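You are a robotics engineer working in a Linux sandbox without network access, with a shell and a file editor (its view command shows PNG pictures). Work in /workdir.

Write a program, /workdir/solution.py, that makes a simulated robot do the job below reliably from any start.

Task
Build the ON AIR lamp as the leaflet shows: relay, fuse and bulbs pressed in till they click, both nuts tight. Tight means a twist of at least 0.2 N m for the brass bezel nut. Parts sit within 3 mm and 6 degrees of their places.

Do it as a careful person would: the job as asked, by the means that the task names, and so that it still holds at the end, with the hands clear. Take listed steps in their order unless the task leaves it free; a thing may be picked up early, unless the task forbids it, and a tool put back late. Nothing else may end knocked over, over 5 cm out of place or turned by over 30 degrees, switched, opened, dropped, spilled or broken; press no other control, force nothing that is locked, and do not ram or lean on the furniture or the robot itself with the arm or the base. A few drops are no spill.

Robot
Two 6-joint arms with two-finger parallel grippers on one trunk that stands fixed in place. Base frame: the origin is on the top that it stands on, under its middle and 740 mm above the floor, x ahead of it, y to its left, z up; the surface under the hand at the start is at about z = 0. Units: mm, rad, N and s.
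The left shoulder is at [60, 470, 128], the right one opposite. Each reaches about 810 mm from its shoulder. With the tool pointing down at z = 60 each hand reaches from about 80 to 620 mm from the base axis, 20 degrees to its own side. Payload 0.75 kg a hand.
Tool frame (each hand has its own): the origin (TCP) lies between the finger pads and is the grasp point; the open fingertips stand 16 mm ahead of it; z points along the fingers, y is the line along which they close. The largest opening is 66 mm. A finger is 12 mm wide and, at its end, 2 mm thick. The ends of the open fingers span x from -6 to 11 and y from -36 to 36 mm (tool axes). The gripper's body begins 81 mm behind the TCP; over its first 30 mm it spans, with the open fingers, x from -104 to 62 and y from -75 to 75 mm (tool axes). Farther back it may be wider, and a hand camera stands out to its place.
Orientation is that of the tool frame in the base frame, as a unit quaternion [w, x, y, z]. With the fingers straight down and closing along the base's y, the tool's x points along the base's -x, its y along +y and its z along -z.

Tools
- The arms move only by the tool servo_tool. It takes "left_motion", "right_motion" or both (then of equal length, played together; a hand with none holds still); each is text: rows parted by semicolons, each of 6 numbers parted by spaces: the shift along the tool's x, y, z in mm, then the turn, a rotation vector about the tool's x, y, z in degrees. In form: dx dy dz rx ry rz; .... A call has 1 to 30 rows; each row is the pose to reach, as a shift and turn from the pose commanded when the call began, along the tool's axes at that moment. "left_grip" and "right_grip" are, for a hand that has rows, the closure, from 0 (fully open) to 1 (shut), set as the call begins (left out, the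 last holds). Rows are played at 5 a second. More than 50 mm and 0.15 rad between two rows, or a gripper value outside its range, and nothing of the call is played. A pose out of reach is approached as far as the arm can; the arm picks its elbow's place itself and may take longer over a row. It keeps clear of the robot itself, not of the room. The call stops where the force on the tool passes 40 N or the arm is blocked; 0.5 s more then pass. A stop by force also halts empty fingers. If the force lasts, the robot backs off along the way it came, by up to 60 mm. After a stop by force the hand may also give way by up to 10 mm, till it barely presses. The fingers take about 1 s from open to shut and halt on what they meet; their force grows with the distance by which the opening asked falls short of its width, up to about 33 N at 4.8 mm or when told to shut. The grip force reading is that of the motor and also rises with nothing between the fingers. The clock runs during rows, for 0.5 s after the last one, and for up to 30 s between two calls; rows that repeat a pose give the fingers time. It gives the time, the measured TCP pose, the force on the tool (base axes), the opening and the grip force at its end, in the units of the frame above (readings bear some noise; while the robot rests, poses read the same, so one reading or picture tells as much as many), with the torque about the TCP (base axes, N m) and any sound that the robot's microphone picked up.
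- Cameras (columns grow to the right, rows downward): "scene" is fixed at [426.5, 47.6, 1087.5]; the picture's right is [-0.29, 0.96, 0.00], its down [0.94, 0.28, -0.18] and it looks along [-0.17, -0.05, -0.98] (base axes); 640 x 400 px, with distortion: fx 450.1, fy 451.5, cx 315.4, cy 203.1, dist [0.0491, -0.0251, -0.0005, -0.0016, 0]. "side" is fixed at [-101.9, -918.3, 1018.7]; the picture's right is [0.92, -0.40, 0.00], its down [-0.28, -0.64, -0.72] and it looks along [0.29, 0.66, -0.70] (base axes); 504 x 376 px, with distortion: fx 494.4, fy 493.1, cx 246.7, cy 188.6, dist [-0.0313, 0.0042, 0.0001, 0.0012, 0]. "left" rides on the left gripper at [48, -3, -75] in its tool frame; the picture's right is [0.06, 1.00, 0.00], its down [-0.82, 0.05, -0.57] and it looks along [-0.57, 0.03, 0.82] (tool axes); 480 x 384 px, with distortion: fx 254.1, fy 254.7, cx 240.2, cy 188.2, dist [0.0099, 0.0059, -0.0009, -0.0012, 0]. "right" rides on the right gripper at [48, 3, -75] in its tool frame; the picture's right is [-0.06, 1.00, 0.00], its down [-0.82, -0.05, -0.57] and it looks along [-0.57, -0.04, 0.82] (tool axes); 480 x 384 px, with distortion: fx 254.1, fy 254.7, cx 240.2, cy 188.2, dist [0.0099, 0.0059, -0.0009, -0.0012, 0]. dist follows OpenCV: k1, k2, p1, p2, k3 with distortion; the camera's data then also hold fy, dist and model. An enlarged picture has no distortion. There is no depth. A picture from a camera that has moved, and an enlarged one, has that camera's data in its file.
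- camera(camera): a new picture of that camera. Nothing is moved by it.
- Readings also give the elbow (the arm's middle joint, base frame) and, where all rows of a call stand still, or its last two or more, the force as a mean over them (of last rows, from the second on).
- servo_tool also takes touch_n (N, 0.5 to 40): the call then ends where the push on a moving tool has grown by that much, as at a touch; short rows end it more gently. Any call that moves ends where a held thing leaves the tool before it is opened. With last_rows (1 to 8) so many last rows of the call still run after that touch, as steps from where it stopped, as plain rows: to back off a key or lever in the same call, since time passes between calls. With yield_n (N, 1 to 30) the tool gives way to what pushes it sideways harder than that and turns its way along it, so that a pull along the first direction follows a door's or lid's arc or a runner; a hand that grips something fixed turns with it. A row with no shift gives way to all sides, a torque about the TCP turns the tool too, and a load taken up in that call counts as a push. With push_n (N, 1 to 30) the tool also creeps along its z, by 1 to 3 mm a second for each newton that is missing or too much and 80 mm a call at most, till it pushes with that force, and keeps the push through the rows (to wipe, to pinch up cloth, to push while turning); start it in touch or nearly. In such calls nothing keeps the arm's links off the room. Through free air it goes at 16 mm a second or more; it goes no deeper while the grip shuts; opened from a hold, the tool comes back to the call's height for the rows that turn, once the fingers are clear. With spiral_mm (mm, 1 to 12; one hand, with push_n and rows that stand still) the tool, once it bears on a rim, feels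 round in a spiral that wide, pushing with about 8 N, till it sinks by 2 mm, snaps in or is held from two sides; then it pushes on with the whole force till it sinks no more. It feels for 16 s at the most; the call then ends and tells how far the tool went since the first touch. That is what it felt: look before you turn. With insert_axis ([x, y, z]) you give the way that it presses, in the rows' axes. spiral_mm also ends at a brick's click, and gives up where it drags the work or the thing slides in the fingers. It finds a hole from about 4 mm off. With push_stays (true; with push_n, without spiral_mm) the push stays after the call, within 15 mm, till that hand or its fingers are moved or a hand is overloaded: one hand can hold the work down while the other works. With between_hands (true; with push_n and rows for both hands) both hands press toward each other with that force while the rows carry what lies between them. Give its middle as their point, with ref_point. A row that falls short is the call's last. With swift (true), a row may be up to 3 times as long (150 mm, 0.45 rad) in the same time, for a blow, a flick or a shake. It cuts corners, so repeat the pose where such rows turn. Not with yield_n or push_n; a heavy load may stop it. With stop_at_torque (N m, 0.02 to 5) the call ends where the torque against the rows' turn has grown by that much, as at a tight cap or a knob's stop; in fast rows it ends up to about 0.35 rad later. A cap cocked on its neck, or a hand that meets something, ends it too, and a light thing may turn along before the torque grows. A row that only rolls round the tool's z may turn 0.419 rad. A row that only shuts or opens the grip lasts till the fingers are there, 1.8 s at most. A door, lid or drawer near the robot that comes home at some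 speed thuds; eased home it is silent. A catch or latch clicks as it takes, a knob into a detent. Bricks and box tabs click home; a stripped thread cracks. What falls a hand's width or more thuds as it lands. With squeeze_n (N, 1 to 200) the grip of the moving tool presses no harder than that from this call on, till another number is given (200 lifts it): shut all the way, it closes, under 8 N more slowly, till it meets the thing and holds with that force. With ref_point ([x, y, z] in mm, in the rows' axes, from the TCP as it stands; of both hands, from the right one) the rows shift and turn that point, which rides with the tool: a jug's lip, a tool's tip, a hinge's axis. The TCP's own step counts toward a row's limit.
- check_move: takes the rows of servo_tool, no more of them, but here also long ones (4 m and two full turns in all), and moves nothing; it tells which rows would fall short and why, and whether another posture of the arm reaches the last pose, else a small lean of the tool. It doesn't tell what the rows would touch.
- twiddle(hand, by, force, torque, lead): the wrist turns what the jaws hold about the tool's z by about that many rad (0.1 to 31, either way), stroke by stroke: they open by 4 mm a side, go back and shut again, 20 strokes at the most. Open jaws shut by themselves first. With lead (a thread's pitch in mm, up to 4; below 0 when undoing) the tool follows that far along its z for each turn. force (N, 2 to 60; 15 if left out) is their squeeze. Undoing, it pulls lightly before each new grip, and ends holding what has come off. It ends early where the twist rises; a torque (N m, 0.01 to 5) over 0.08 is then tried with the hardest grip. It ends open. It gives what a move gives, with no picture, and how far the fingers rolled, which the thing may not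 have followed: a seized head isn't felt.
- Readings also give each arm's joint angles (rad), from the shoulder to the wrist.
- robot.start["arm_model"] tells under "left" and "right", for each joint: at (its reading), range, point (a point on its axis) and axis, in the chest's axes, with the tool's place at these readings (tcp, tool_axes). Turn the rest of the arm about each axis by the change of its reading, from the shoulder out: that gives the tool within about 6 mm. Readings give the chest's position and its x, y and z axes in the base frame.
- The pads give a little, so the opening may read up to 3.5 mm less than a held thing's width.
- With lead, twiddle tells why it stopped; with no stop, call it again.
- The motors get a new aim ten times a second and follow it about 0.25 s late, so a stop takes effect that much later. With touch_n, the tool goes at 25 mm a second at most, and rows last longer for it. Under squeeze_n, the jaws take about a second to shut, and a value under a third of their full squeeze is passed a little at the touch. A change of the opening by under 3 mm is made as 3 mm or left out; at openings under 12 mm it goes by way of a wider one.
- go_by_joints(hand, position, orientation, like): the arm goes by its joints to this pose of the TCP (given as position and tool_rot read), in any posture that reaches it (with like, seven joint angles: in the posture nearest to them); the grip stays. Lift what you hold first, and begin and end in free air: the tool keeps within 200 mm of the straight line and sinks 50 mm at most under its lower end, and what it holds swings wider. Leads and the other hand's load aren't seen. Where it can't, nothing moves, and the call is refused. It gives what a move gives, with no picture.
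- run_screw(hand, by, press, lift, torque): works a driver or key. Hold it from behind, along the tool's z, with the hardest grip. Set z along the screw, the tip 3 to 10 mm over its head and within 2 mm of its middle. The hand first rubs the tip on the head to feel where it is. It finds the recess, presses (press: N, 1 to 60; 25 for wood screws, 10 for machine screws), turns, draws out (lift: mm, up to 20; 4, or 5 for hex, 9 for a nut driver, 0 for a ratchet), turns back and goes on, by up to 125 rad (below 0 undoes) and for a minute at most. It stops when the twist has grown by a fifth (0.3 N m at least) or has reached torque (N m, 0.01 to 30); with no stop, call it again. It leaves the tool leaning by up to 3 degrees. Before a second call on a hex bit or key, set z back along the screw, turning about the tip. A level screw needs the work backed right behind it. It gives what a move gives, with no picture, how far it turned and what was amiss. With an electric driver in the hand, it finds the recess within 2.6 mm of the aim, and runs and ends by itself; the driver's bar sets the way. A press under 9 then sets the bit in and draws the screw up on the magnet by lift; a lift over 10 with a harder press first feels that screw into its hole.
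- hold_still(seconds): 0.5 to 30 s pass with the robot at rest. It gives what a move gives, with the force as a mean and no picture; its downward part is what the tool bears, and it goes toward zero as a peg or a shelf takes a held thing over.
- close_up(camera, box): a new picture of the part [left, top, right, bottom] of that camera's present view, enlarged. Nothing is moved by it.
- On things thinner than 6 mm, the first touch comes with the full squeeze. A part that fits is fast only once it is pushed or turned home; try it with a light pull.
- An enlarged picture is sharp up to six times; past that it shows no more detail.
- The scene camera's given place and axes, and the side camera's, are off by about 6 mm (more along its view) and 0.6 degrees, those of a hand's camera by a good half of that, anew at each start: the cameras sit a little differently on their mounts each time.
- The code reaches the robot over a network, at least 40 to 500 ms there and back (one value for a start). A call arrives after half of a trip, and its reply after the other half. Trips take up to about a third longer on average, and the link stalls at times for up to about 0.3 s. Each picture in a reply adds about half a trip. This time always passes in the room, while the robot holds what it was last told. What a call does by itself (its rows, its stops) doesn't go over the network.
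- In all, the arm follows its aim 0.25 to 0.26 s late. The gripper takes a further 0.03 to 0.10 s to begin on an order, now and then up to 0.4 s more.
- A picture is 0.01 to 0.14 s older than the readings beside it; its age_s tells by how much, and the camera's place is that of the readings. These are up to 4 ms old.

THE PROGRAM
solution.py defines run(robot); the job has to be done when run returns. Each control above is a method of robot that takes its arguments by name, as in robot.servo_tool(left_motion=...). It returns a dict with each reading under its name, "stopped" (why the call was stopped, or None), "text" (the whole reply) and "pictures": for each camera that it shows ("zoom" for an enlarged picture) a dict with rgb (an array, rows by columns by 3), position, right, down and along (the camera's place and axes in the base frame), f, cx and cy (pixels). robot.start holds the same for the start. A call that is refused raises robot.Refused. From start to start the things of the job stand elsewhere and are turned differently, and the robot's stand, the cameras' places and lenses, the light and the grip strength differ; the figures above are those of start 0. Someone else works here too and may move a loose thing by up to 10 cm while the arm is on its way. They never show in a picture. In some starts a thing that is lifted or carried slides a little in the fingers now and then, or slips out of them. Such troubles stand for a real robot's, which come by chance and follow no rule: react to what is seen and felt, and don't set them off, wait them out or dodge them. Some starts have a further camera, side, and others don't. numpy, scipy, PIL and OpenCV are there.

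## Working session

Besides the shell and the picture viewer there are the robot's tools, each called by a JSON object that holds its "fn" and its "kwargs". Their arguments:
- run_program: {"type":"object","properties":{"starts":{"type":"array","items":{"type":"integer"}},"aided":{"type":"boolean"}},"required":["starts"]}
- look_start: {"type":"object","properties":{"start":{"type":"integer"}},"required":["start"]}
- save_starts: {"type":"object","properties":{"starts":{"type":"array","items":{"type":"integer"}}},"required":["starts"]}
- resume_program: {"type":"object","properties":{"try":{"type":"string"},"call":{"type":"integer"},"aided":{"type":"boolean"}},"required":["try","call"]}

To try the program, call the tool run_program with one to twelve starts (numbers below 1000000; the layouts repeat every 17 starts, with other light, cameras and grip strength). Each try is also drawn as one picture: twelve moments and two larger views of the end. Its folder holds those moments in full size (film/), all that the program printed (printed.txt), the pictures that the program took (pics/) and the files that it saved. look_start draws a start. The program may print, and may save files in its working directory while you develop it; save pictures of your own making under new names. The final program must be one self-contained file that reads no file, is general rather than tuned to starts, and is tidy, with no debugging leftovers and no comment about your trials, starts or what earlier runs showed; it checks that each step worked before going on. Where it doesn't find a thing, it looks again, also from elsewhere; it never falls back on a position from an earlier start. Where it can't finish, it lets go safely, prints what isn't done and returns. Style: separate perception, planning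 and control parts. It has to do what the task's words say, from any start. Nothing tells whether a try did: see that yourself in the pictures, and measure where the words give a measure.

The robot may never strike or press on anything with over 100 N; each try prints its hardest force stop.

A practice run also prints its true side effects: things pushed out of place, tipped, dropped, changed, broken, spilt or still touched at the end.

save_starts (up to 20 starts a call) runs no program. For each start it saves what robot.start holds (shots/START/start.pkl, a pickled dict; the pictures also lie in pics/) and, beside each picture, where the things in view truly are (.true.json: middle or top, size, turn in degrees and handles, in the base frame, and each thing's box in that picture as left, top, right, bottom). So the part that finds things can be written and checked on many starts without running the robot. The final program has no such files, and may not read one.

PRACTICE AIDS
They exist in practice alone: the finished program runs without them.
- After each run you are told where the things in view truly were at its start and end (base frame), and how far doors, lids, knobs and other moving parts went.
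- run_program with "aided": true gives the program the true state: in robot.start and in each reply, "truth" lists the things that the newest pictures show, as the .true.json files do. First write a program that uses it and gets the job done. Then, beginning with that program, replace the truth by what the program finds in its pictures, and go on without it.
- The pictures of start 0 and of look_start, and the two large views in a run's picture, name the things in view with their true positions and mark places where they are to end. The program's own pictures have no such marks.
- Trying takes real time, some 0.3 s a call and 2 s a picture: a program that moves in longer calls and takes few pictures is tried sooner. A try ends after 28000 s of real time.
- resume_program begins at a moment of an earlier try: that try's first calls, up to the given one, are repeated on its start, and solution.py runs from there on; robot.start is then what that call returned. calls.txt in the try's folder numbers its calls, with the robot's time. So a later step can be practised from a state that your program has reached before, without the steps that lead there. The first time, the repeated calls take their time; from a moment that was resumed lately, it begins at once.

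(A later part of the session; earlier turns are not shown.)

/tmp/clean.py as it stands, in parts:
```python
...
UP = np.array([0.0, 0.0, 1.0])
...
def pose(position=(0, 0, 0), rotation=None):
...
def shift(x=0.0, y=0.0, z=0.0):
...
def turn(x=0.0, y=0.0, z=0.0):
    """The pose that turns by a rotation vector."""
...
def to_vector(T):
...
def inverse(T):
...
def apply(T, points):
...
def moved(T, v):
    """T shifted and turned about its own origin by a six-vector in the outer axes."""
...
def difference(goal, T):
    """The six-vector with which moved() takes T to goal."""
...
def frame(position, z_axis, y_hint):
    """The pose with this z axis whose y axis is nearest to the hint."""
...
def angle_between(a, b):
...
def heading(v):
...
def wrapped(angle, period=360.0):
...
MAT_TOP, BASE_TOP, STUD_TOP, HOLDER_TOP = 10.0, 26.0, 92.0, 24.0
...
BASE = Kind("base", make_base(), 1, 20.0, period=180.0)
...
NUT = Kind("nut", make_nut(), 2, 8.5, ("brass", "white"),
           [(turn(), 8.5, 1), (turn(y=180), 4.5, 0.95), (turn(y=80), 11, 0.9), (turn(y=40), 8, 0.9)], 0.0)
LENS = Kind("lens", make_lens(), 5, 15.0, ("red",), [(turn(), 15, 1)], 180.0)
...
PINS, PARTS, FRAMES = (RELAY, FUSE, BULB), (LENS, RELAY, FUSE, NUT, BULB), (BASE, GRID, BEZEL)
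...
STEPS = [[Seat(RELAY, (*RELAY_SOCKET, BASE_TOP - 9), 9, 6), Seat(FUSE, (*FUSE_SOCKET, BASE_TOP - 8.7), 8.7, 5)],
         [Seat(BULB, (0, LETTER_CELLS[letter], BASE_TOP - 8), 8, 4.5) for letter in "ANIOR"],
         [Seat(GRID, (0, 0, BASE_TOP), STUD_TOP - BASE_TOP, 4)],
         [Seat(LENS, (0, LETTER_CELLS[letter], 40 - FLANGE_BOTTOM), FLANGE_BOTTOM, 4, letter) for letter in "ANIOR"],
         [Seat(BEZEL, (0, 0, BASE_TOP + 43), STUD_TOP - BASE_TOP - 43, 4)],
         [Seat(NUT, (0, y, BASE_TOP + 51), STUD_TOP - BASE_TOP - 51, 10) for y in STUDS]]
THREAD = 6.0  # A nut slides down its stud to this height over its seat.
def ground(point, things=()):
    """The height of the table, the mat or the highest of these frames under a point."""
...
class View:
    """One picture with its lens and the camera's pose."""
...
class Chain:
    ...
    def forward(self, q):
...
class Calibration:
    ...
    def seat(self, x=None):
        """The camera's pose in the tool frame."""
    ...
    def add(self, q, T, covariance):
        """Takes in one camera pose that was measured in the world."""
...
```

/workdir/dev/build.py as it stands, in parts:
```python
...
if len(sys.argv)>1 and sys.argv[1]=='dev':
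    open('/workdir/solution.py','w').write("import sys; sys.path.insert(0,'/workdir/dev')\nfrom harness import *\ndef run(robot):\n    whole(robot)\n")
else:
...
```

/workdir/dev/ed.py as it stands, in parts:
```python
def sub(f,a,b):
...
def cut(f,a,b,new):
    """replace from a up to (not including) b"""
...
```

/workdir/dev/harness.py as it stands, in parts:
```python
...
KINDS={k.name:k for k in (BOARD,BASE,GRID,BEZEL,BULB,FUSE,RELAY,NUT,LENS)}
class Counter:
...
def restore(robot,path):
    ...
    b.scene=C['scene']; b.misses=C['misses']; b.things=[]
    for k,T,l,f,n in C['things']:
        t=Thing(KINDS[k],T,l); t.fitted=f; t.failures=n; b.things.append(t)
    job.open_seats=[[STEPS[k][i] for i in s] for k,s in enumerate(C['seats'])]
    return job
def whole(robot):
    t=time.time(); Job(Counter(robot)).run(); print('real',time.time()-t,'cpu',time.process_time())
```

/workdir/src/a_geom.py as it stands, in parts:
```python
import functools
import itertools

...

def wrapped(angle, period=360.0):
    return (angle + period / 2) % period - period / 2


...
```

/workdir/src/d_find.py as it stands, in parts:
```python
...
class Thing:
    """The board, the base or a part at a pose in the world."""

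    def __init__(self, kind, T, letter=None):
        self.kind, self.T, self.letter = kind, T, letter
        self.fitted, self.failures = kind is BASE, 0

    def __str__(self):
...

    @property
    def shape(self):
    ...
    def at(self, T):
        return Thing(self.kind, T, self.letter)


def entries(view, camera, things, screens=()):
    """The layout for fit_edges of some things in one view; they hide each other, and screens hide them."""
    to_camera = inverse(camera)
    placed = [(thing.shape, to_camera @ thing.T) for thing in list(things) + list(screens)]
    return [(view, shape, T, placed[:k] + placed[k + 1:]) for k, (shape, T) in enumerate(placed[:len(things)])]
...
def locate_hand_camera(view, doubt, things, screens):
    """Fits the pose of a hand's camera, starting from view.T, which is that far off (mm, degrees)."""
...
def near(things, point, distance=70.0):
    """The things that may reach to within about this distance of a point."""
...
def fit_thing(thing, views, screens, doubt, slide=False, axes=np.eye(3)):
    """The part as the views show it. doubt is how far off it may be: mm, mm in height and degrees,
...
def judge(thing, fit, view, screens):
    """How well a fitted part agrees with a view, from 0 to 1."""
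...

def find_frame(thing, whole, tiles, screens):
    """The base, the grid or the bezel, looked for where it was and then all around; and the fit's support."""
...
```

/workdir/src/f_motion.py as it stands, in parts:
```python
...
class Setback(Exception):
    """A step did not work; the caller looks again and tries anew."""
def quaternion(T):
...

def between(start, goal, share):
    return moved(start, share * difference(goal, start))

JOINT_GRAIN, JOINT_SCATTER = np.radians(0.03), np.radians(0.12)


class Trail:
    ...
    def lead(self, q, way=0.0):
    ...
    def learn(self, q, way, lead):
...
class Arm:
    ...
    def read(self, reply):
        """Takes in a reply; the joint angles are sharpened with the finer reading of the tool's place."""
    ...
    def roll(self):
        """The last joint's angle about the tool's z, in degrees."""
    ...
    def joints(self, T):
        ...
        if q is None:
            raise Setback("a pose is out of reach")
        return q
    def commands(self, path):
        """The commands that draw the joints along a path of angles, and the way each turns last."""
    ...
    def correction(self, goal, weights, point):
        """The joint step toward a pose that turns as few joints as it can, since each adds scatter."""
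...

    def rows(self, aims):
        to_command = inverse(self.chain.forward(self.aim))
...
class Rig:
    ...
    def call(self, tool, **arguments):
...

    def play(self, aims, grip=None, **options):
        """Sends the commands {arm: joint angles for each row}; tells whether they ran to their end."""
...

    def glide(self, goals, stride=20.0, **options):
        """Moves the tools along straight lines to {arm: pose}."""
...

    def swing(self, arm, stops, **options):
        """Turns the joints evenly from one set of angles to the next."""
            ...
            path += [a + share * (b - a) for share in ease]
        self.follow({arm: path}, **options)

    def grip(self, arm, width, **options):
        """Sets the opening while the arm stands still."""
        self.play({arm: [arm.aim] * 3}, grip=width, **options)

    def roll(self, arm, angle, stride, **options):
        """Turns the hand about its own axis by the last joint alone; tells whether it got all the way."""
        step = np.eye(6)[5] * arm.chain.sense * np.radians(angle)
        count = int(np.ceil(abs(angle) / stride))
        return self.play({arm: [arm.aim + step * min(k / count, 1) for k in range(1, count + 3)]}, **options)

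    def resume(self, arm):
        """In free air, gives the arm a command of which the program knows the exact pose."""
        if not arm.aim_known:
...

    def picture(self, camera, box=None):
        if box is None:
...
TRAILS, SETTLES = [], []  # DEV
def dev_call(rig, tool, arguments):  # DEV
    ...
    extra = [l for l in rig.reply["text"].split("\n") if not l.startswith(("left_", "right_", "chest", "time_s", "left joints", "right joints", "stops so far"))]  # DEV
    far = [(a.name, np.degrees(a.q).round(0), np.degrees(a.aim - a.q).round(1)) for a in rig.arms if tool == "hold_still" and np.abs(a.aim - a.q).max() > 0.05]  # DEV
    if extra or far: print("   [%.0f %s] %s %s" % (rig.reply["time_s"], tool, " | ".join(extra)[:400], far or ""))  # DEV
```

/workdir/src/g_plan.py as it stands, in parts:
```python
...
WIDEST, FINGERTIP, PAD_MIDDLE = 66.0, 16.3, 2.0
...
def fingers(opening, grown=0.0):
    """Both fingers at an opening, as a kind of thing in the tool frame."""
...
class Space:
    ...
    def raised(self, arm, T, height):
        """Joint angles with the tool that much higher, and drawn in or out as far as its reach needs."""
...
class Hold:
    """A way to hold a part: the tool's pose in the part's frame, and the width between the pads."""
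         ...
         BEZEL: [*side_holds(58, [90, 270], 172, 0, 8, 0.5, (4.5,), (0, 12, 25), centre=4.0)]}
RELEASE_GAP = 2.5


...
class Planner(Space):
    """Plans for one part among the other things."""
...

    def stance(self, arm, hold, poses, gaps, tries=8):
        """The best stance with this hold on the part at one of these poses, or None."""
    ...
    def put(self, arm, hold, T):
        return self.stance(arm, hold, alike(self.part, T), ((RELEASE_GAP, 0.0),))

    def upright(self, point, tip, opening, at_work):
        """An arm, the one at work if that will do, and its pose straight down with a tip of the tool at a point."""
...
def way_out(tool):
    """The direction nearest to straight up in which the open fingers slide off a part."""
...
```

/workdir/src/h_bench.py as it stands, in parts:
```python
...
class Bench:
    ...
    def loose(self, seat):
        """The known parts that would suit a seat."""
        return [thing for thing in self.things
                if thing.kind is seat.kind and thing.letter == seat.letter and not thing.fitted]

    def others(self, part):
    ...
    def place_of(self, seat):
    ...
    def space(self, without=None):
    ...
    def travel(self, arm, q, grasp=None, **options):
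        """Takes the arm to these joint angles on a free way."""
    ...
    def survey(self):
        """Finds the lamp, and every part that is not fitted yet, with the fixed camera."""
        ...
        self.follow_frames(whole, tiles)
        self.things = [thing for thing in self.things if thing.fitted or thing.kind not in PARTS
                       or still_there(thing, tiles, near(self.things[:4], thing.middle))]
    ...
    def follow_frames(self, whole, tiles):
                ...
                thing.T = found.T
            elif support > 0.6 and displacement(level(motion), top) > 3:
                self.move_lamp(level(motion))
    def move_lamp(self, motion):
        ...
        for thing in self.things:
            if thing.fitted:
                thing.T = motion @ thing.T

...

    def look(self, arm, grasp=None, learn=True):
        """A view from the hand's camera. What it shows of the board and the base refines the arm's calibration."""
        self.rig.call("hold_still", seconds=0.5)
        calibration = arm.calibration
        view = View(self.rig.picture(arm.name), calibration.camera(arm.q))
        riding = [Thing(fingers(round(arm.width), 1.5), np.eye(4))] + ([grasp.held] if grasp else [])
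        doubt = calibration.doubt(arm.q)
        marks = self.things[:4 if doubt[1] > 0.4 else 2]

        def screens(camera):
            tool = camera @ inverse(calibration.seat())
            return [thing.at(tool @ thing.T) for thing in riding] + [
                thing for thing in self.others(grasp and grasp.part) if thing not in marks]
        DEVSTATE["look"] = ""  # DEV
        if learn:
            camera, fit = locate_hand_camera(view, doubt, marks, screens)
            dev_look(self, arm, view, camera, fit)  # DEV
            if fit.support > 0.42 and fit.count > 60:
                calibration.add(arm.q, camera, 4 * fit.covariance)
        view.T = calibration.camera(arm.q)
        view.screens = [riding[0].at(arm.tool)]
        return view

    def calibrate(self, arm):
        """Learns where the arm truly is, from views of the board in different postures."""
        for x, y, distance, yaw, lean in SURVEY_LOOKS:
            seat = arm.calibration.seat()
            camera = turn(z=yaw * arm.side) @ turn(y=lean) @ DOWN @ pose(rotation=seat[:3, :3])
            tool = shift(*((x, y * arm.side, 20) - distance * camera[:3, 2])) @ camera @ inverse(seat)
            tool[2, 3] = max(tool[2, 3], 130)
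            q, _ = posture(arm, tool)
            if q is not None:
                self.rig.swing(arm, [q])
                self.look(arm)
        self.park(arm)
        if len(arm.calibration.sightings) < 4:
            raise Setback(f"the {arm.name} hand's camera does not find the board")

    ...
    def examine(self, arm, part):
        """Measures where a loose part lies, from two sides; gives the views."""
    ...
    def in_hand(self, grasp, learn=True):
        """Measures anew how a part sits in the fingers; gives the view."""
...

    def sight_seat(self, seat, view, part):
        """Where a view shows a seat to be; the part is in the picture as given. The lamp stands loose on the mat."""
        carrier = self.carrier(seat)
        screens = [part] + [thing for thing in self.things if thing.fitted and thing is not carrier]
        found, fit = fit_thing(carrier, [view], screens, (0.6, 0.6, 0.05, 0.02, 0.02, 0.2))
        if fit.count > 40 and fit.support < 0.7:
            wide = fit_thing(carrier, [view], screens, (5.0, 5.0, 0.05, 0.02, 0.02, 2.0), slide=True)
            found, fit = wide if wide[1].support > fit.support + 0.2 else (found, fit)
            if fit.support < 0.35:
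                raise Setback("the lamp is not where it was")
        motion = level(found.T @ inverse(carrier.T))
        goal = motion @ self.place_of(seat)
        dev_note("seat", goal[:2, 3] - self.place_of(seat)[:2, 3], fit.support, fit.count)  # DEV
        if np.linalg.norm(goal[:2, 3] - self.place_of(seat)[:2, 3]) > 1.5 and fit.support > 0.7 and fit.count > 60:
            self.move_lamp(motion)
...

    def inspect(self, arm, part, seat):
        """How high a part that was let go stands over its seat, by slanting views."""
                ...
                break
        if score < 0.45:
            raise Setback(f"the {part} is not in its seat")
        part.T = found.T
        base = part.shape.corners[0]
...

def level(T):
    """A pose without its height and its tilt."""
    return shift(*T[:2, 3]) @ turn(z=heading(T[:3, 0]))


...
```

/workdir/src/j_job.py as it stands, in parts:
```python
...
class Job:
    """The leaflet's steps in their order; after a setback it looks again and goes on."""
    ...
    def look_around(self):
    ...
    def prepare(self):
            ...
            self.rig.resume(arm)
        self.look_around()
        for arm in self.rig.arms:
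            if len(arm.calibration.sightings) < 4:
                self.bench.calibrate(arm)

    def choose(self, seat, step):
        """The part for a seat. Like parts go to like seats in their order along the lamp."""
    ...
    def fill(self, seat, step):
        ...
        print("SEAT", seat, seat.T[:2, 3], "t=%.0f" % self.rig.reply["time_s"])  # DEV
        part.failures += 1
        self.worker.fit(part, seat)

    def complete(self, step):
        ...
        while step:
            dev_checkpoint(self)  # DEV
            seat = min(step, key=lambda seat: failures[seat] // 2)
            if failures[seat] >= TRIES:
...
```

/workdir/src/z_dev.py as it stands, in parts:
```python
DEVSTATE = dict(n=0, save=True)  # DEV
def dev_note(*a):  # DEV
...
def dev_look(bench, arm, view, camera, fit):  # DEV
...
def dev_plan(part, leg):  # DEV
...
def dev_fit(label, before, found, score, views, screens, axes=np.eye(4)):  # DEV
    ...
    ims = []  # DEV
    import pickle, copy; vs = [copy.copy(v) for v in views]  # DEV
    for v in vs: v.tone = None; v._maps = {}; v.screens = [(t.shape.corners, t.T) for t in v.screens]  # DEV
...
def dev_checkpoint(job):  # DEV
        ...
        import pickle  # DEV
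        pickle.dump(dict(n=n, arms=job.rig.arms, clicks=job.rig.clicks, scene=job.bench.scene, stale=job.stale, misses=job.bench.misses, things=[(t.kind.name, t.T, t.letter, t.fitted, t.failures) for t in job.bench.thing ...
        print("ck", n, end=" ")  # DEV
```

```bash
cd /workdir; python - <<'E'
import sys; sys.path.insert(0,'/workdir/dev')
from ed import *
sub('f_motion.py','''JOINT_GRAIN, JOINT_SCATTER = np.radians(0.03), np.radians(0.12)
''','''JOINT_GRAIN, JOINT_SCATTER = np.radians(0.03), np.radians(0.12)
STIFFNESS = np.array([80.0, 265.0, 265.0, 67.0, 67.0, 9.5])  # N m for each radian that a joint trails.
''')
sub('f_motion.py','''    def rows(self, aims):''','''    def pushing(self, T, point, force):
        """The command with which the tool, held up at T, pushes straight down with a point that rides with it."""
        q, tool = self.joints(T), self.calibration.tool
        torques = force * np.array([apply(tool(q) - tool(q + d), point)[2] for d in np.eye(6) * 1e-3])
        return q + self.trail.lead(q, 0.5 * np.tanh(torques / 0.3)) + torques / STIFFNESS

    def rows(self, aims):''')
cut('f_motion.py','    def play(self','    def glide(','''    def play(self, arm, aims, grip=None, **options):
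        """Sends one arm its commands, joint angles for each row; gives why it was stopped, or None."""
        count = int(np.abs(aims[0] - arm.aim)[:5].max() / 0.05)
        aims = list(np.linspace(arm.aim, aims[0], count + 2)[1:-1]) + list(aims)
        if grip is not None:
            options[arm.name + "_grip"] = float(np.clip(1 - grip / WIDEST, 0, 1))
        for first in range(0, len(aims), 30):
            part = aims[first:first + 30]
            stopped = self.call("servo_tool", **{arm.name + "_motion": arm.rows(part)}, **options)["stopped"]
            arm.aim = part[-1]
            if stopped or "push_n" in options:
                arm.aim, arm.aim_known = arm.q, False
                self.resume(arm)
            if stopped:
                return stopped
        return None

    def resume(self, arm):
        """After a call that set its own commands, gives the arm one that the program knows, where it stands."""
        if not arm.aim_known:
            aim, before = arm.q + arm.trail.lead(arm.q), arm.tool
            T = arm.chain.forward(aim)
            with contextlib.suppress(Setback):
                self.call("go_by_joints", hand=arm.name, position=[float(v) for v in T[:3, 3]],
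                          orientation=quaternion(T), like=[float(v) for v in arm.all_joints])
                arm.aim, arm.aim_known = aim, True
            dev_note("resume", arm.aim_known, difference(arm.tool, before)[:3])  # DEV

    def follow(self, arm, path, free=True, **options):
        """Draws an arm along a path of joint angles; in free air the trail is learnt from it."""
        (aims, way), before = arm.commands(path), arm.q
        stopped = self.play(arm, aims + aims[-1:], **options)
        if stopped:
            raise Setback(f"the arm was stopped: {stopped}")
        if np.abs(arm.q - arm.aim).max() > 0.08:
            arm.aim_known = False
            self.resume(arm)
            raise Setback("the arm fell short of its way")
        if free and arm.aim_known:
            arm.trail.learn(arm.q, way * (way * (arm.q - before) > 3 * JOINT_GRAIN), arm.aim - arm.q)

''')
cut('f_motion.py','    def glide(','    def swing(','''    def glide(self, arm, goal, stride=20.0, **options):
        """Moves the tool along a straight line."""
        v = difference(goal, arm.tool)
        count = int(np.ceil(max(np.linalg.norm(v[:3]) / stride, np.linalg.norm(v[3:]) / 4, 1)))
        self.follow(arm, [arm.joints(moved(arm.tool, v * k / count)) for k in range(1, count + 1)], **options)

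    def settle(self, arm, goal, tolerance, point, weights=(1, 1, 0.6, 0.4, 0.4, 0.4), tries=12):
        """Corrects the tool until a point that rides with it is where the goal has it; gives the error left."""
        extra = np.zeros(6)
        for attempt in range(tries + 1):
            (step, error), before = arm.correction(goal, np.array(weights), point), arm.q
            if error < tolerance * (1 + 0.05 * attempt) or attempt == tries:
                SETTLES.append((attempt, error))  # DEV
                return error
            extra = extra * (extra * step > 0)
            stopped = self.play(arm, [arm.q + step + arm.trail.lead(arm.q, np.sign(step)) + extra])
            if stopped:
                raise Setback(f"the arm was stopped: {stopped}")
            stuck = np.abs(arm.q - before) < 0.4 * np.abs(step)
            extra = stuck * np.clip(extra + np.sign(step) * 0.7 * JOINT_SCATTER, -0.008, 0.008)

    def push(self, arm, T, point, force):
        """Builds up a push straight down, or takes it off."""
        aim = arm.pushing(T, point, force)
        self.play(arm, list(np.linspace(arm.aim, aim, 4)[1:]) + [aim] * 2)

''')
sub('f_motion.py','self.follow({arm: path}, **options)','self.follow(arm, path, **options)')
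sub('f_motion.py','self.play({arm: [arm.aim] * 3}, grip=width, **options)','self.play(arm, [arm.aim] * 3, grip=width)')
sub('f_motion.py','def grip(self, arm, width, **options):','def grip(self, arm, width):')
sub('f_motion.py','by the last joint alone; tells whether it got all the way."""','by the last joint alone; gives why it was stopped, or None."""')
sub('f_motion.py','self.play({arm: [arm.aim + step * min(k / count, 1) for k in range(1, count + 3)]}, **options)','self.play(arm, [arm.aim + step * min(k / count, 1) for k in range(1, count + 3)], **options)')
cut('f_motion.py','''    def resume(self, arm):
        """In free air''','    def picture(','')
cut('f_motion.py','def between(','JOINT_GRAIN,','')
sub('a_geom.py','import functools\n','import contextlib\nimport functools\n')
sub('g_plan.py','''RELEASE_GAP = 2.5
''','')
sub('g_plan.py','((RELEASE_GAP, 0.0),))','((7, 0.0), (4, 0.1), (2.5, 0.3)))')
sub('g_plan.py','def stance(self, arm, hold, poses, gaps, tries=8):','def stance(self, arm, hold, poses, gaps):')
sub('d_find.py','self.fitted, self.failures = kind is BASE, 0','self.seat, self.fitted, self.failures = None, kind is BASE, 0')
sub('d_find.py','''    """The board, the base or a part at a pose in the world."""
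''','''    """The board, the base or a part at a pose in the world; a part first gets a seat, then it is fitted there."""
''')
sub('d_find.py','''def find_frame(''','''def measure_frame(thing, view, screens, wide):
    """The base or the fitted grid as one close view shows it, and the fit; it may have slid on its level."""
    options = [fit_thing(thing, [view], screens, (0.6, 0.6, 0.05, 0.02, 0.02, 0.2))]
    for yaw in (0, 2.5, -2.5) if wide else ():
        start, _ = fit_thing(thing.at(thing.T @ turn(z=yaw)), [view], screens, (7.0, 7.0, 0.05, 0.02, 0.02, 1.5), True)
        start = thing.at(level(start.T @ inverse(thing.T)) @ thing.T)
        options.append(fit_thing(start, [view], screens, (1.5, 1.5, 0.05, 0.02, 0.02, 0.6)))
    return max(options, key=lambda option: option[1].support + 0.06 * (option is options[0]))


def find_frame(''')
cut('h_bench.py','def level(T):',None,'')
sub('a_geom.py','''def wrapped(angle, period=360.0):
    return (angle + period / 2) % period - period / 2
''','''def level(T):
    """A pose without its height and its tilt."""
    return shift(*T[:2, 3]) @ turn(z=heading(T[:3, 0]))
''')
sub('d_find.py','''        return Thing(self.kind, T, self.letter)
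''','''        return Thing(self.kind, T, self.letter)

    def displacement(self, motion):
        """The farthest that a motion takes any corner."""
        corners = apply(self.T, self.shape.corners[0])
        return np.linalg.norm(apply(motion, corners) - corners, axis=1).max()
''')
sub('h_bench.py','displacement(level(motion), top) > 3','top.displacement(level(motion)) > 3')
sub('h_bench.py','''            if thing.fitted:
                thing.T = motion''','''            if thing.fitted or thing.seat:
                thing.T = motion''')
sub('h_bench.py','thing.letter == seat.letter and not thing.fitted]','thing.letter == seat.letter and not thing.seat]')
sub('h_bench.py','if thing.fitted or thing.kind not in PARTS','if thing.seat or thing.kind not in PARTS')
cut('h_bench.py','    def look(','    def calibrate(','''    def look(self, arm, grasp=None, learn=True):
        """A view from the hand's camera. What it shows of the board and the base refines the arm's calibration."""
        self.rig.call("hold_still", seconds=0.5)
        calibration = arm.calibration
        view = View(self.rig.picture(arm.name), calibration.camera(arm.q))
        riding = [Thing(fingers(round(arm.width), 1.5), np.eye(4))] + ([grasp.held] if grasp else [])
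        doubt = calibration.doubt(arm.q)
        marks = self.things[:4 if doubt[1] > 0.4 else 2]

        def screens(camera):
            tool = camera @ inverse(calibration.seat())
            return [thing.at(tool @ thing.T) for thing in riding] + [
                thing for thing in self.others(grasp and grasp.part) if thing not in marks]
        DEVSTATE["look"] = ""  # DEV
        if learn:
            if len(calibration.sightings) > 5:
                self.watch_lamp(view, screens(view.T))
            camera, fit = locate_hand_camera(view, doubt, marks, screens)
            dev_look(self, arm, view, camera, fit)  # DEV
            if fit.support > (0.42 if len(calibration.sightings) < 8 else 0.7) and fit.count > 60:
                calibration.add(arm.q, camera, 4 * fit.covariance)
        view.T = calibration.camera(arm.q)
        view.screens = [riding[0].at(arm.tool)]
        return view

    def watch_lamp(self, view, screens):
        """The lamp stands loose on the mat; follows it where a view shows clearly that it has slid."""
        base = self.things[1]
        found, fit = measure_frame(base, view, screens, False)
        if fit.count > 80 and fit.support < 0.9:
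            found, fit = measure_frame(base, view, screens, True)
        motion = level(found.T @ inverse(base.T))
        certain = 4 * np.sqrt(fit.covariance[0, 0] + fit.covariance[1, 1] + 9 * fit.covariance[5, 5])
        if fit.count > 80 and fit.support > 0.75 and base.displacement(motion) > max(2.0, certain):
            self.move_lamp(motion)

''')
cut('h_bench.py','    def sight_seat(','    def inspect(','''    def sight_seat(self, seat, view, part):
        """Where one view shows a seat to be; the part is in the picture as given."""
        carrier = self.carrier(seat)
        screens = [part] + [thing for thing in self.things if thing.fitted and thing is not carrier]
        found, fit = measure_frame(carrier, view, screens, False)
        if fit.count > 40 and fit.support < 0.75:
            found, fit = measure_frame(carrier, view, screens, True)
            if fit.support < 0.45:
                raise Setback("the lamp is not where it was")
        goal = level(found.T @ inverse(carrier.T)) @ self.place_of(seat)
        dev_note("seat", goal[:2, 3] - self.place_of(seat)[:2, 3], fit.support, fit.count)  # DEV
        return goal

''')
sub('h_bench.py','''        if score < 0.45:
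            raise''','''        if score < 0.45:
            part.seat = None
            raise''')
E
cat > src/i_skills.py <<'E'


# ======================================================================================
# Control, part 3: taking, laying down, inserting, pressing and screwing on.
# ======================================================================================

HOME = 1.3  # A part that is seen less than this over its seat is down on it.
CLICK_FORCES = (12, 18, 24, 30)
NUT_OPENING, ROLL_RANGE, SNUG, TIGHT = 33.0, 165.0, 0.12, 0.33


def along(direction, distance, T):
    return shift(*distance * direction) @ T


class Grasp:
    """A part in a hand; held is that part in the tool frame, origin the tool's pose where it was taken."""

    def __init__(self, take, part, held):
        self.arm, self.hold, self.opening = take.arm, take.hold, take.opening
        self.part, self.held, self.origin = part, held, take.arm.tool

    @property
    def placed(self):
        return self.held.at(self.arm.tool @ self.held.T)


class Worker:
    """Carries out the legs that the planner gives, with one arm at a time."""

    def __init__(self, bench):
        self.bench, self.rig = bench, bench.rig
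        self.grasp, self.arm, self.clicks = None, None, {}

    def planner(self, part):
        return Planner(self.rig.arms, self.bench.things, part)

    def plan(self, part, seat):
        leg = self.planner(part).plan(self.bench.place_of(seat))
        if leg is None:
            raise Setback(f"the {part} cannot be taken where it lies")
        dev_plan(part, leg)  # DEV
        return leg

    def employ(self, arm):
        self.bench.employ(arm)
        self.arm = arm
        return arm

    def hover(self, tool, height, **options):
        """Brings the tool to about this height over a pose."""
        stops = self.bench.space().raised(self.arm, tool, height)
        if not stops:
            raise Setback("a pose is out of reach")
        self.bench.travel(self.arm, stops[0], self.grasp, **options)

    def rise(self, direction=UP):
        """Draws the tool straight away, and a held frame clear off the studs; then on as far as the arm reaches."""
        arm, start, straight = self.arm, self.arm.tool, 18.0
        if self.grasp and self.grasp.part.kind in FRAMES:
            bottom = self.grasp.placed.T[:3, 3]
            if ground(bottom, self.bench.things[1:2]) > MAT_TOP:
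                straight = max(straight, STUD_TOP + 8 - bottom[2])
        path = [arm.calibration.joints(along(direction, step, start))
                for step in [1.5, 4, *np.linspace(10, straight, int(straight / 9))]]
        path = [q for q in path if q is not None]
        path += self.bench.space().raised(arm, along(direction, straight, start), 27)
        self.rig.follow(arm, path or [arm.q], free=False)
        self.rig.resume(arm)

    def take(self, part, take, views):
        """Closes the fingers on a part and lifts it."""
        arm, bench, rig = self.employ(take.arm), self.bench, self.rig
        self.hover(take.tool, 45, grip=WIDEST)
        view, screens = bench.look(arm), near(bench.others(part), part.middle, 250)
        seen, _ = fit_thing(part.at(take.T), [view] + views, screens, (1.0, 1.0, 2.0))
        _, last = fit_thing(seen, [view], screens, (0.3, 0.3, 0.5))
        dev_fit("hover", part.at(take.T), seen, judge(seen, last, view, screens), [view], screens)  # DEV
        if last.count > 30 and judge(seen, last, view, screens) < 0.4:
            raise Setback(f"the {part} has moved")
        tool = seen.T @ take.hold.G
        rig.glide(arm, along(way_out(tool), 20, tool), grip=take.opening)
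        rig.settle(arm, along(way_out(tool), 20, tool), 1.2 if take.gap > 3 else 0.6, (0, 0, 12))
        rig.glide(arm, tool, stride=6, free=False)
        rig.settle(arm, tool, 0.7, (0, 0, 12), (1, 1, 1, 0.3, 0.3, 0.3), tries=4)
        held = part.at(inverse(arm.tool) @ seen.T)
        held.T[1, 3] += (inverse(take.hold.G) - held.T)[1] @ (0, 0, part.kind.middle, 1)
        off = to_vector(inverse(tool) @ arm.tool)[:3]  # DEV
        rig.grip(arm, 0)
        dev_note("grasp off", off, "closed", arm.width, take.hold.width)  # DEV
        if not -4 < arm.width - take.hold.width < 2.5:
            rig.grip(arm, take.opening)
            raise Setback(f"the fingers missed the {part}")
        self.grasp = Grasp(take, part, held)
        self.rise(way_out(tool))
        bench.in_hand(self.grasp)

    def present(self, goal, height):
        """Carries the held part to this height over a pose; gives the pose that it will have there, and a view."""
        grasp = self.grasp
        hold = Hold(inverse(grasp.held.T), grasp.hold.width, grasp.hold.lean, 0.0)
        put = self.planner(grasp.part).put(self.arm, hold, goal)
        if put is None:
            raise Setback(f"the {grasp.part} cannot be put down as it is held")
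        self.hover(put.tool, height)
        grasp.opening = min(grasp.opening, put.opening)
        return put.T, self.bench.in_hand(grasp)

    def release(self):
        """Takes the push off, opens the fingers and draws them away."""
        arm, grasp = self.arm, self.grasp
        self.rig.play(arm, [arm.q + arm.trail.lead(arm.q)] * 2)
        grasp.part.T = grasp.placed.T
        self.rig.grip(arm, max(grasp.opening, min(grasp.hold.width + 5, WIDEST)))
        self.grasp = None
        self.rise(way_out(arm.tool))

    def set_down(self, tool):
        self.rig.glide(self.arm, along(UP, 3, tool), stride=10)
        self.rig.glide(self.arm, along(UP, -0.5, tool), free=False)
        self.release()

    def put_back(self):
        """Lays the held part down where it was taken, however it sits in the fingers now."""
        grasp = self.grasp
        lowest = [apply(T, grasp.part.shape.cloud)[:, 2].min() for T in (grasp.part.T, grasp.origin @ grasp.held.T)]
        tool = along(UP, max(lowest[0] - lowest[1], 0), grasp.origin)
        self.hover(tool, 35)
        self.set_down(tool)

    def bring(self, part, seat):
        """Takes a part so that it can go into its seat, by way of a free spot where one hold cannot do it."""
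        for _ in range(4):
            views = self.bench.examine(self.employ(self.plan(part, seat)[0].arm), part)
            take, put, last = self.plan(part, seat)
            self.take(part, take, views)
            if last:
                return
            T, _ = self.present(put.T, 35)
            self.set_down(T @ inverse(self.grasp.held.T))
        raise Setback(f"the {part} could not be laid out for its last leg")

    def height_over(self, tool):
        """How high the held part is over where it would be with the tool at this pose."""
        return (self.grasp.placed.T - tool @ self.grasp.held.T)[2, 3]

    def dip(self, tool, entry, depth):
        """Lines the held part up just over its entry height, then lowers it by the shoulder joint alone,
        since every joint that turns adds its scatter."""
        arm, held = self.arm, self.grasp.held
        q = arm.joints(along(UP, entry, tool))
        tip, step = held.T[:3, 3], np.eye(6)[1] * 1e-3
        step = step / (apply(arm.calibration.tool(q), tip) - apply(arm.calibration.tool(q + step), tip))[2]
        start = arm.calibration.tool(q - 2.8 * step)
        turns = (0.3, 0.3, 0.2) if held.kind in PARTS else (1.2, 0.5, 2.8)
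        self.rig.glide(arm, along(UP, 1.5, start), stride=6)
        error = self.rig.settle(arm, start, 0.35 if held.kind in PINS else 0.45, tip, (1, 1, 0.4) + turns)
        if error > 4:
            raise Setback(f"something is in the way of the {held}")
        way = self.height_over(tool) - entry + depth
        self.rig.follow(arm, [arm.q + share * way * step for share in (0.25, 0.5, 0.75, 1)], free=False)
        dev_note("lined up", error, SETTLES[-1][0], "sunk", entry - self.height_over(tool), (self.grasp.placed.T - tool @ held.T)[:2, 3], arm.force)  # DEV

    def push(self, tool, force):
        """Pushes the held part straight down, on the line to where it would be with the tool at this pose."""
        self.rig.push(self.arm, along(UP, self.height_over(tool), tool), self.grasp.held.T[:3, 3], force)
        dev_note("push", force, (self.grasp.placed.T - tool @ self.grasp.held.T)[:3, 3], self.arm.force)  # DEV

    def feel(self):
        """Feels round with the held part until it sinks."""
        self.rig.play(self.arm, [self.arm.aim] * 3, spiral_mm=3, push_n=8,
                      insert_axis=[float(v) for v in -self.arm.tool[2, :3]])

    def drive(self, tool, seat):
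        """Gets a bulb, the fuse or the relay into its socket and pushes until it clicks."""
        self.dip(tool, seat.entry, 3.5)
        for force in (7, 12, None):
            if self.height_over(tool) > seat.entry - 2:
                self.push(tool, force) if force else self.feel()
        for force in CLICK_FORCES:
            if self.height_over(tool) < seat.entry - 2 and not self.clicked(seat):
                self.push(tool, force)

    def lower(self, tool, seat):
        """Lowers a frame, a lens or a nut in short stages; where it bears on a rim, it feels for the way in."""
        end, felt = THREAD if seat.kind is NUT else 0.0, False
        self.dip(tool, seat.entry, 5.5)
        while (height := self.height_over(tool)) > end + 1.0:
            if height < seat.entry - 1.0:
                self.rig.glide(self.arm, along(UP, max(height - 7, end - 1.5), tool), stride=3.5, free=False)
            if height - self.height_over(tool) < 2.0:
                if felt or self.height_over(tool) < seat.safe:
                    break
                self.feel()
                felt = True

    def clicked(self, seat):
        return self.rig.clicks > self.clicks[seat]

    def insert(self, seat):
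        """Puts the held part into its seat and lets go of it."""
        grasp, bench = self.grasp, self.bench
        self.clicks[seat] = self.rig.clicks
        for _ in range(3):
            planned = bench.place_of(seat)
            T, view = self.present(planned, seat.entry + 17)
            goal = bench.sight_seat(seat, view, grasp.placed) @ inverse(planned) @ T
            (self.drive if seat.kind in PINS else self.lower)(goal @ inverse(grasp.held.T), seat)
            if not self.clicked(seat):
                with contextlib.suppress(Setback):
                    bench.in_hand(grasp, learn=False)
            off = (grasp.placed.T - goal)[:3, 3]
            dev_note("inserted", off, angle_between(grasp.placed.T[:3, 2], UP), self.arm.force)  # DEV
            if self.clicked(seat) or off[2] < seat.safe and np.linalg.norm(off[:2]) < 6:
                grasp.part.seat = seat
                return self.release()
            self.rise()
        raise Setback(f"the {grasp.part} does not go into its seat")

    def stand_over(self, part, point, tip, opening):
        """Brings an arm straight down over a point; gives the tool's pose at that point."""
        found = self.planner(part).upright(point, tip, opening, self.arm)
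        if found is None:
            raise Setback(f"the {part} cannot be reached from above")
        self.employ(found[0])
        self.hover(found[1], 30, grip=opening)
        return found[1]

    def press(self, part, forces):
        """Presses on a part's top with shut fingers, harder and harder until it clicks."""
        rig, tip, clicks = self.rig, (2.5, 0, FINGERTIP), self.rig.clicks
        tool = self.stand_over(part, apply(part.T, (0, 0, part.kind.height)), tip, 0)
        arm = self.arm
        rig.grip(arm, 0)
        rig.glide(arm, along(UP, 4, tool), stride=8)
        rig.settle(arm, along(UP, 2.5, tool), 0.6, tip)
        rig.glide(arm, along(UP, -1.5, tool), stride=1.5, free=False)
        for force in forces:
            rig.push(arm, along(UP, apply(arm.tool - tool, tip)[2], tool), tip, force)
            drift = apply(arm.tool - tool, tip)
            dev_note("pressed", force, drift, arm.force)  # DEV
            if rig.clicks > clicks or np.linalg.norm(drift[:2]) > 3.5:
                break
        rig.play(arm, [arm.q + arm.trail.lead(arm.q)] * 2)
        self.rise()

    def screw(self, nut, seat):
        """Runs a nut down its stud stroke by stroke and tightens it; the torque is the wrist's own reading."""
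        rig, tip = self.rig, (0, 0, FINGERTIP)
        tool = self.stand_over(nut, np.r_[nut.T[:2, 3], self.bench.place_of(seat)[2, 3] + 5], tip, NUT_OPENING)
        arm = self.arm
        for _ in range(14):
            self.centre_on(tool)
            rig.roll(arm, -ROLL_RANGE - arm.roll, 23)
            rig.grip(arm, 0)
            if not 20 < arm.width < 28:
                raise Setback("the fingers missed the nut")
            stopped = rig.roll(arm, ROLL_RANGE - arm.roll, 14, stop_at_torque=SNUG)
            dev_note("stroke", arm.roll, arm.torque[2], arm.width, (arm.tool - tool)[:3, 3])  # DEV
            tight = (stopped or arm.torque[2] > SNUG) and self.tighten()
            rig.play(arm, [arm.q + arm.trail.lead(arm.q)] * 2) if tight else None
            rig.grip(arm, NUT_OPENING)
            if tight:
                return self.rise()
        raise Setback("the nut does not get tight")

    def centre_on(self, tool):
        """Sets the open hand on a pose's axis, at whatever roll it has."""
        arm = self.arm
        goal = frame(tool[:3, 3], tool[:3, 2], arm.tool[:3, 1])
        if np.linalg.norm((goal - arm.tool)[:3, 3]) > 10:
            self.rig.glide(arm, along(UP, 16, goal), stride=8)
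            self.rig.settle(arm, along(UP, 16, goal), 1.0, (0, 0, 12))
            self.rig.glide(arm, goal, stride=5, free=False)
        self.rig.settle(arm, goal, 0.7, (0, 0, 12), (1, 1, 0.8, 0.5, 0.5, 0.01), tries=6)

    def tighten(self):
        """Turns on in small steps until two readings in a row show a tight nut; tells whether they did."""
        arm, readings = self.arm, [0.0]
        while arm.roll < ROLL_RANGE + 3 and len(readings) < 16:
            self.rig.roll(arm, 2.0 if readings[-1] > 0.7 * TIGHT else 4.0, 2)
            readings.append(arm.torque[2])
            if min(readings[-2:]) > TIGHT:
                dev_note("tight", np.array(readings))  # DEV
                return True
        dev_note("not tight", np.array(readings))  # DEV
        return False

    def secure(self, part, seat):
        """Makes a part that stands in its seat fast there, and checks that it is."""
        arm = self.arm if self.arm.tool[2, 3] < 200 else min(
            self.rig.arms, key=lambda arm: np.linalg.norm(arm.shoulder - part.middle))
        height = self.bench.inspect(self.employ(arm), part, seat)
        for attempt in range(3):
            silent = seat.kind in PINS and not self.clicked(seat)
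            dev_note("height", height, "silent" if silent else "")  # DEV
            if seat.kind is NUT and (attempt == 0 or height > HOME):
                self.screw(part, seat)
            elif seat.kind in PINS and (silent or height > 2 * HOME):
                self.press(part, CLICK_FORCES + (35,) * attempt)
            elif seat.kind is LENS and height > HOME:
                self.press(part, (4, 6 + 3 * attempt))
            else:
                break
            height = self.bench.inspect(self.arm, part, seat)
        if height > (HOME if seat.kind in PINS and not self.clicked(seat) else 2 * HOME):
            if seat.kind not in PINS + (NUT,):
                part.seat = None
            raise Setback(f"the {part} stands {height:.0f} mm too high")
        if seat.kind in PINS and not self.clicked(seat):
            print(f"The {part} is down in its socket and was pressed hard, but no click was heard.")
        part.T = frame(np.r_[part.T[:2, 3], self.bench.place_of(seat)[2, 3]], UP, part.T[:3, 1])
        part.fitted = True

    def recover(self):
        """After a setback: lays down what is still held, and takes the hand up into free air."""
        arm = self.arm
        if arm is None:
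            return
        self.rig.call("hold_still", seconds=0.5)
        if self.grasp and not self.grasp.part.seat and arm.width > 0.5 * self.grasp.hold.width:
            try:
                self.rise()
                return self.put_back()
            except Setback as trouble:
                print(f"While putting a part back: {trouble}.")
        self.grasp = None
        self.rig.grip(arm, min(arm.width + 9, WIDEST))
        if arm.tool[2, 3] < 130:
            self.rise(way_out(arm.tool))
        self.rig.resume(arm)
E
python - <<'E'
import sys; sys.path.insert(0,'/workdir/dev')
from ed import *
sub('j_job.py','''        self.look_around()
        if not self.bench.loose(seat):
            self.bench.survey()''','''        self.look_around()
        for thing in self.bench.things:
            if thing.seat is seat:
                return thing
        if not self.bench.loose(seat):
            self.bench.survey()''')
sub('j_job.py','''        part.failures += 1
        self.worker.fit(part, seat)
''','''        if not part.seat:
            part.failures += 1
            self.worker.bring(part, seat)
            self.worker.insert(seat)
        self.worker.secure(part, seat)
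''')
sub('j_job.py','''            dev_checkpoint(self)  # DEV
''','''            dev_checkpoint(self)  # DEV
''')
sub('z_dev.py','t.fitted, t.failures) for t','t.fitted, t.failures, t.seat and sum(STEPS, []).index(t.seat)) for t')
sub('z_dev.py','stale=job.stale,','stale=job.stale, wclicks={sum(STEPS, []).index(s): c for s, c in job.worker.clicks.items()}, arm=job.worker.arm and job.worker.arm.name,')
sub('z_dev.py','''    import pickle, copy; vs''','''    if score > 0.72: return  # DEV
    import pickle, copy; vs''')
s=open('/workdir/dev/harness.py').read()
s=s.replace('''    for k,T,l,f,n in C['things']:
        t=Thing(KINDS[k],T,l); t.fitted=f; t.failures=n; b.things.append(t)
''','''    ALL=sum(STEPS,[]); job.worker.clicks={ALL[k]:c for k,c in C['wclicks'].items()}; job.worker.arm=next((a for a in rig.arms if a.name==C['arm']),None)
    for k,T,l,f,n,se in C['things']:
        t=Thing(KINDS[k],T,l); t.fitted=f; t.failures=n; t.seat=None if se is None else ALL[se]; b.things.append(t)
''').replace('''    t=time.time(); Job(Counter(robot)).run(); print('real',time.time()-t,'cpu',time.process_time())
''','''    go(Job(Counter(robot)))
class Enough(Exception): pass
def go(job,limit=float(os.environ.get('L',0)) or None,nsteps=None):
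    t=time.time(); sys.stdout.reconfigure(line_buffering=True)
    if nsteps: job.open_seats=job.open_seats[:nsteps]
    ck=core.dev_checkpoint
    def check(j):
        if os.path.exists('/workdir/STOP'): raise Enough
        ck(j)
    core.dev_checkpoint=check
    try: job.run()
    except Enough: print('cut short')
    print('real %.0f cpu %.0f'%(time.time()-t,time.process_time()))
    print('\\n'*3+'.'*2500)
''')
open('/workdir/dev/harness.py','w').write(s)
E
grep -n "wrapped\|RELEASE_GAP\|between(" src/*.py | head; python dev/build.py /tmp/clean.py;  python -c "exec(open('/tmp/clean.py').read())"
cat > solution.py <<'E'
import sys; sys.path.insert(0,'/workdir/dev')
from harness import *
def run(robot):
    job=Job(Counter(robot)); job.open_seats=[job.open_seats[0], job.open_seats[1][:2]]
    go(job)
E
sed -i "s/    print('\\\\n'\*3+'.'\*2500)//" dev/harness.py; tail -5 dev/harness.py
```

```text
src/a_geom.py:72:def angle_between(a, b):
src/g_plan.py:116:                   for a, b in zip(stops, stops[1:]) for T in poses_between(arm, a, b)):
src/g_plan.py:146:        apart = min([angle_between(camera[:3, 2], view.T[:3, 2]) for view in earlier] + [50])
src/g_plan.py:147:        return (50 - apart) / 10 + ((angle_between(camera[:3, 2], -UP) - slant) / leeway) ** 2 \
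src/g_plan.py:152:def poses_between(arm, a, b):
src/i_skills.py:213:            dev_note("inserted", off, angle_between(grasp.placed.T[:3, 2], UP), self.arm.force)  # DEV
2315 lines
    core.dev_checkpoint=check
    try: job.run()
    except Enough: print('cut short')
    print('real %.0f cpu %.0f'%(time.time()-t,time.process_time()))
```

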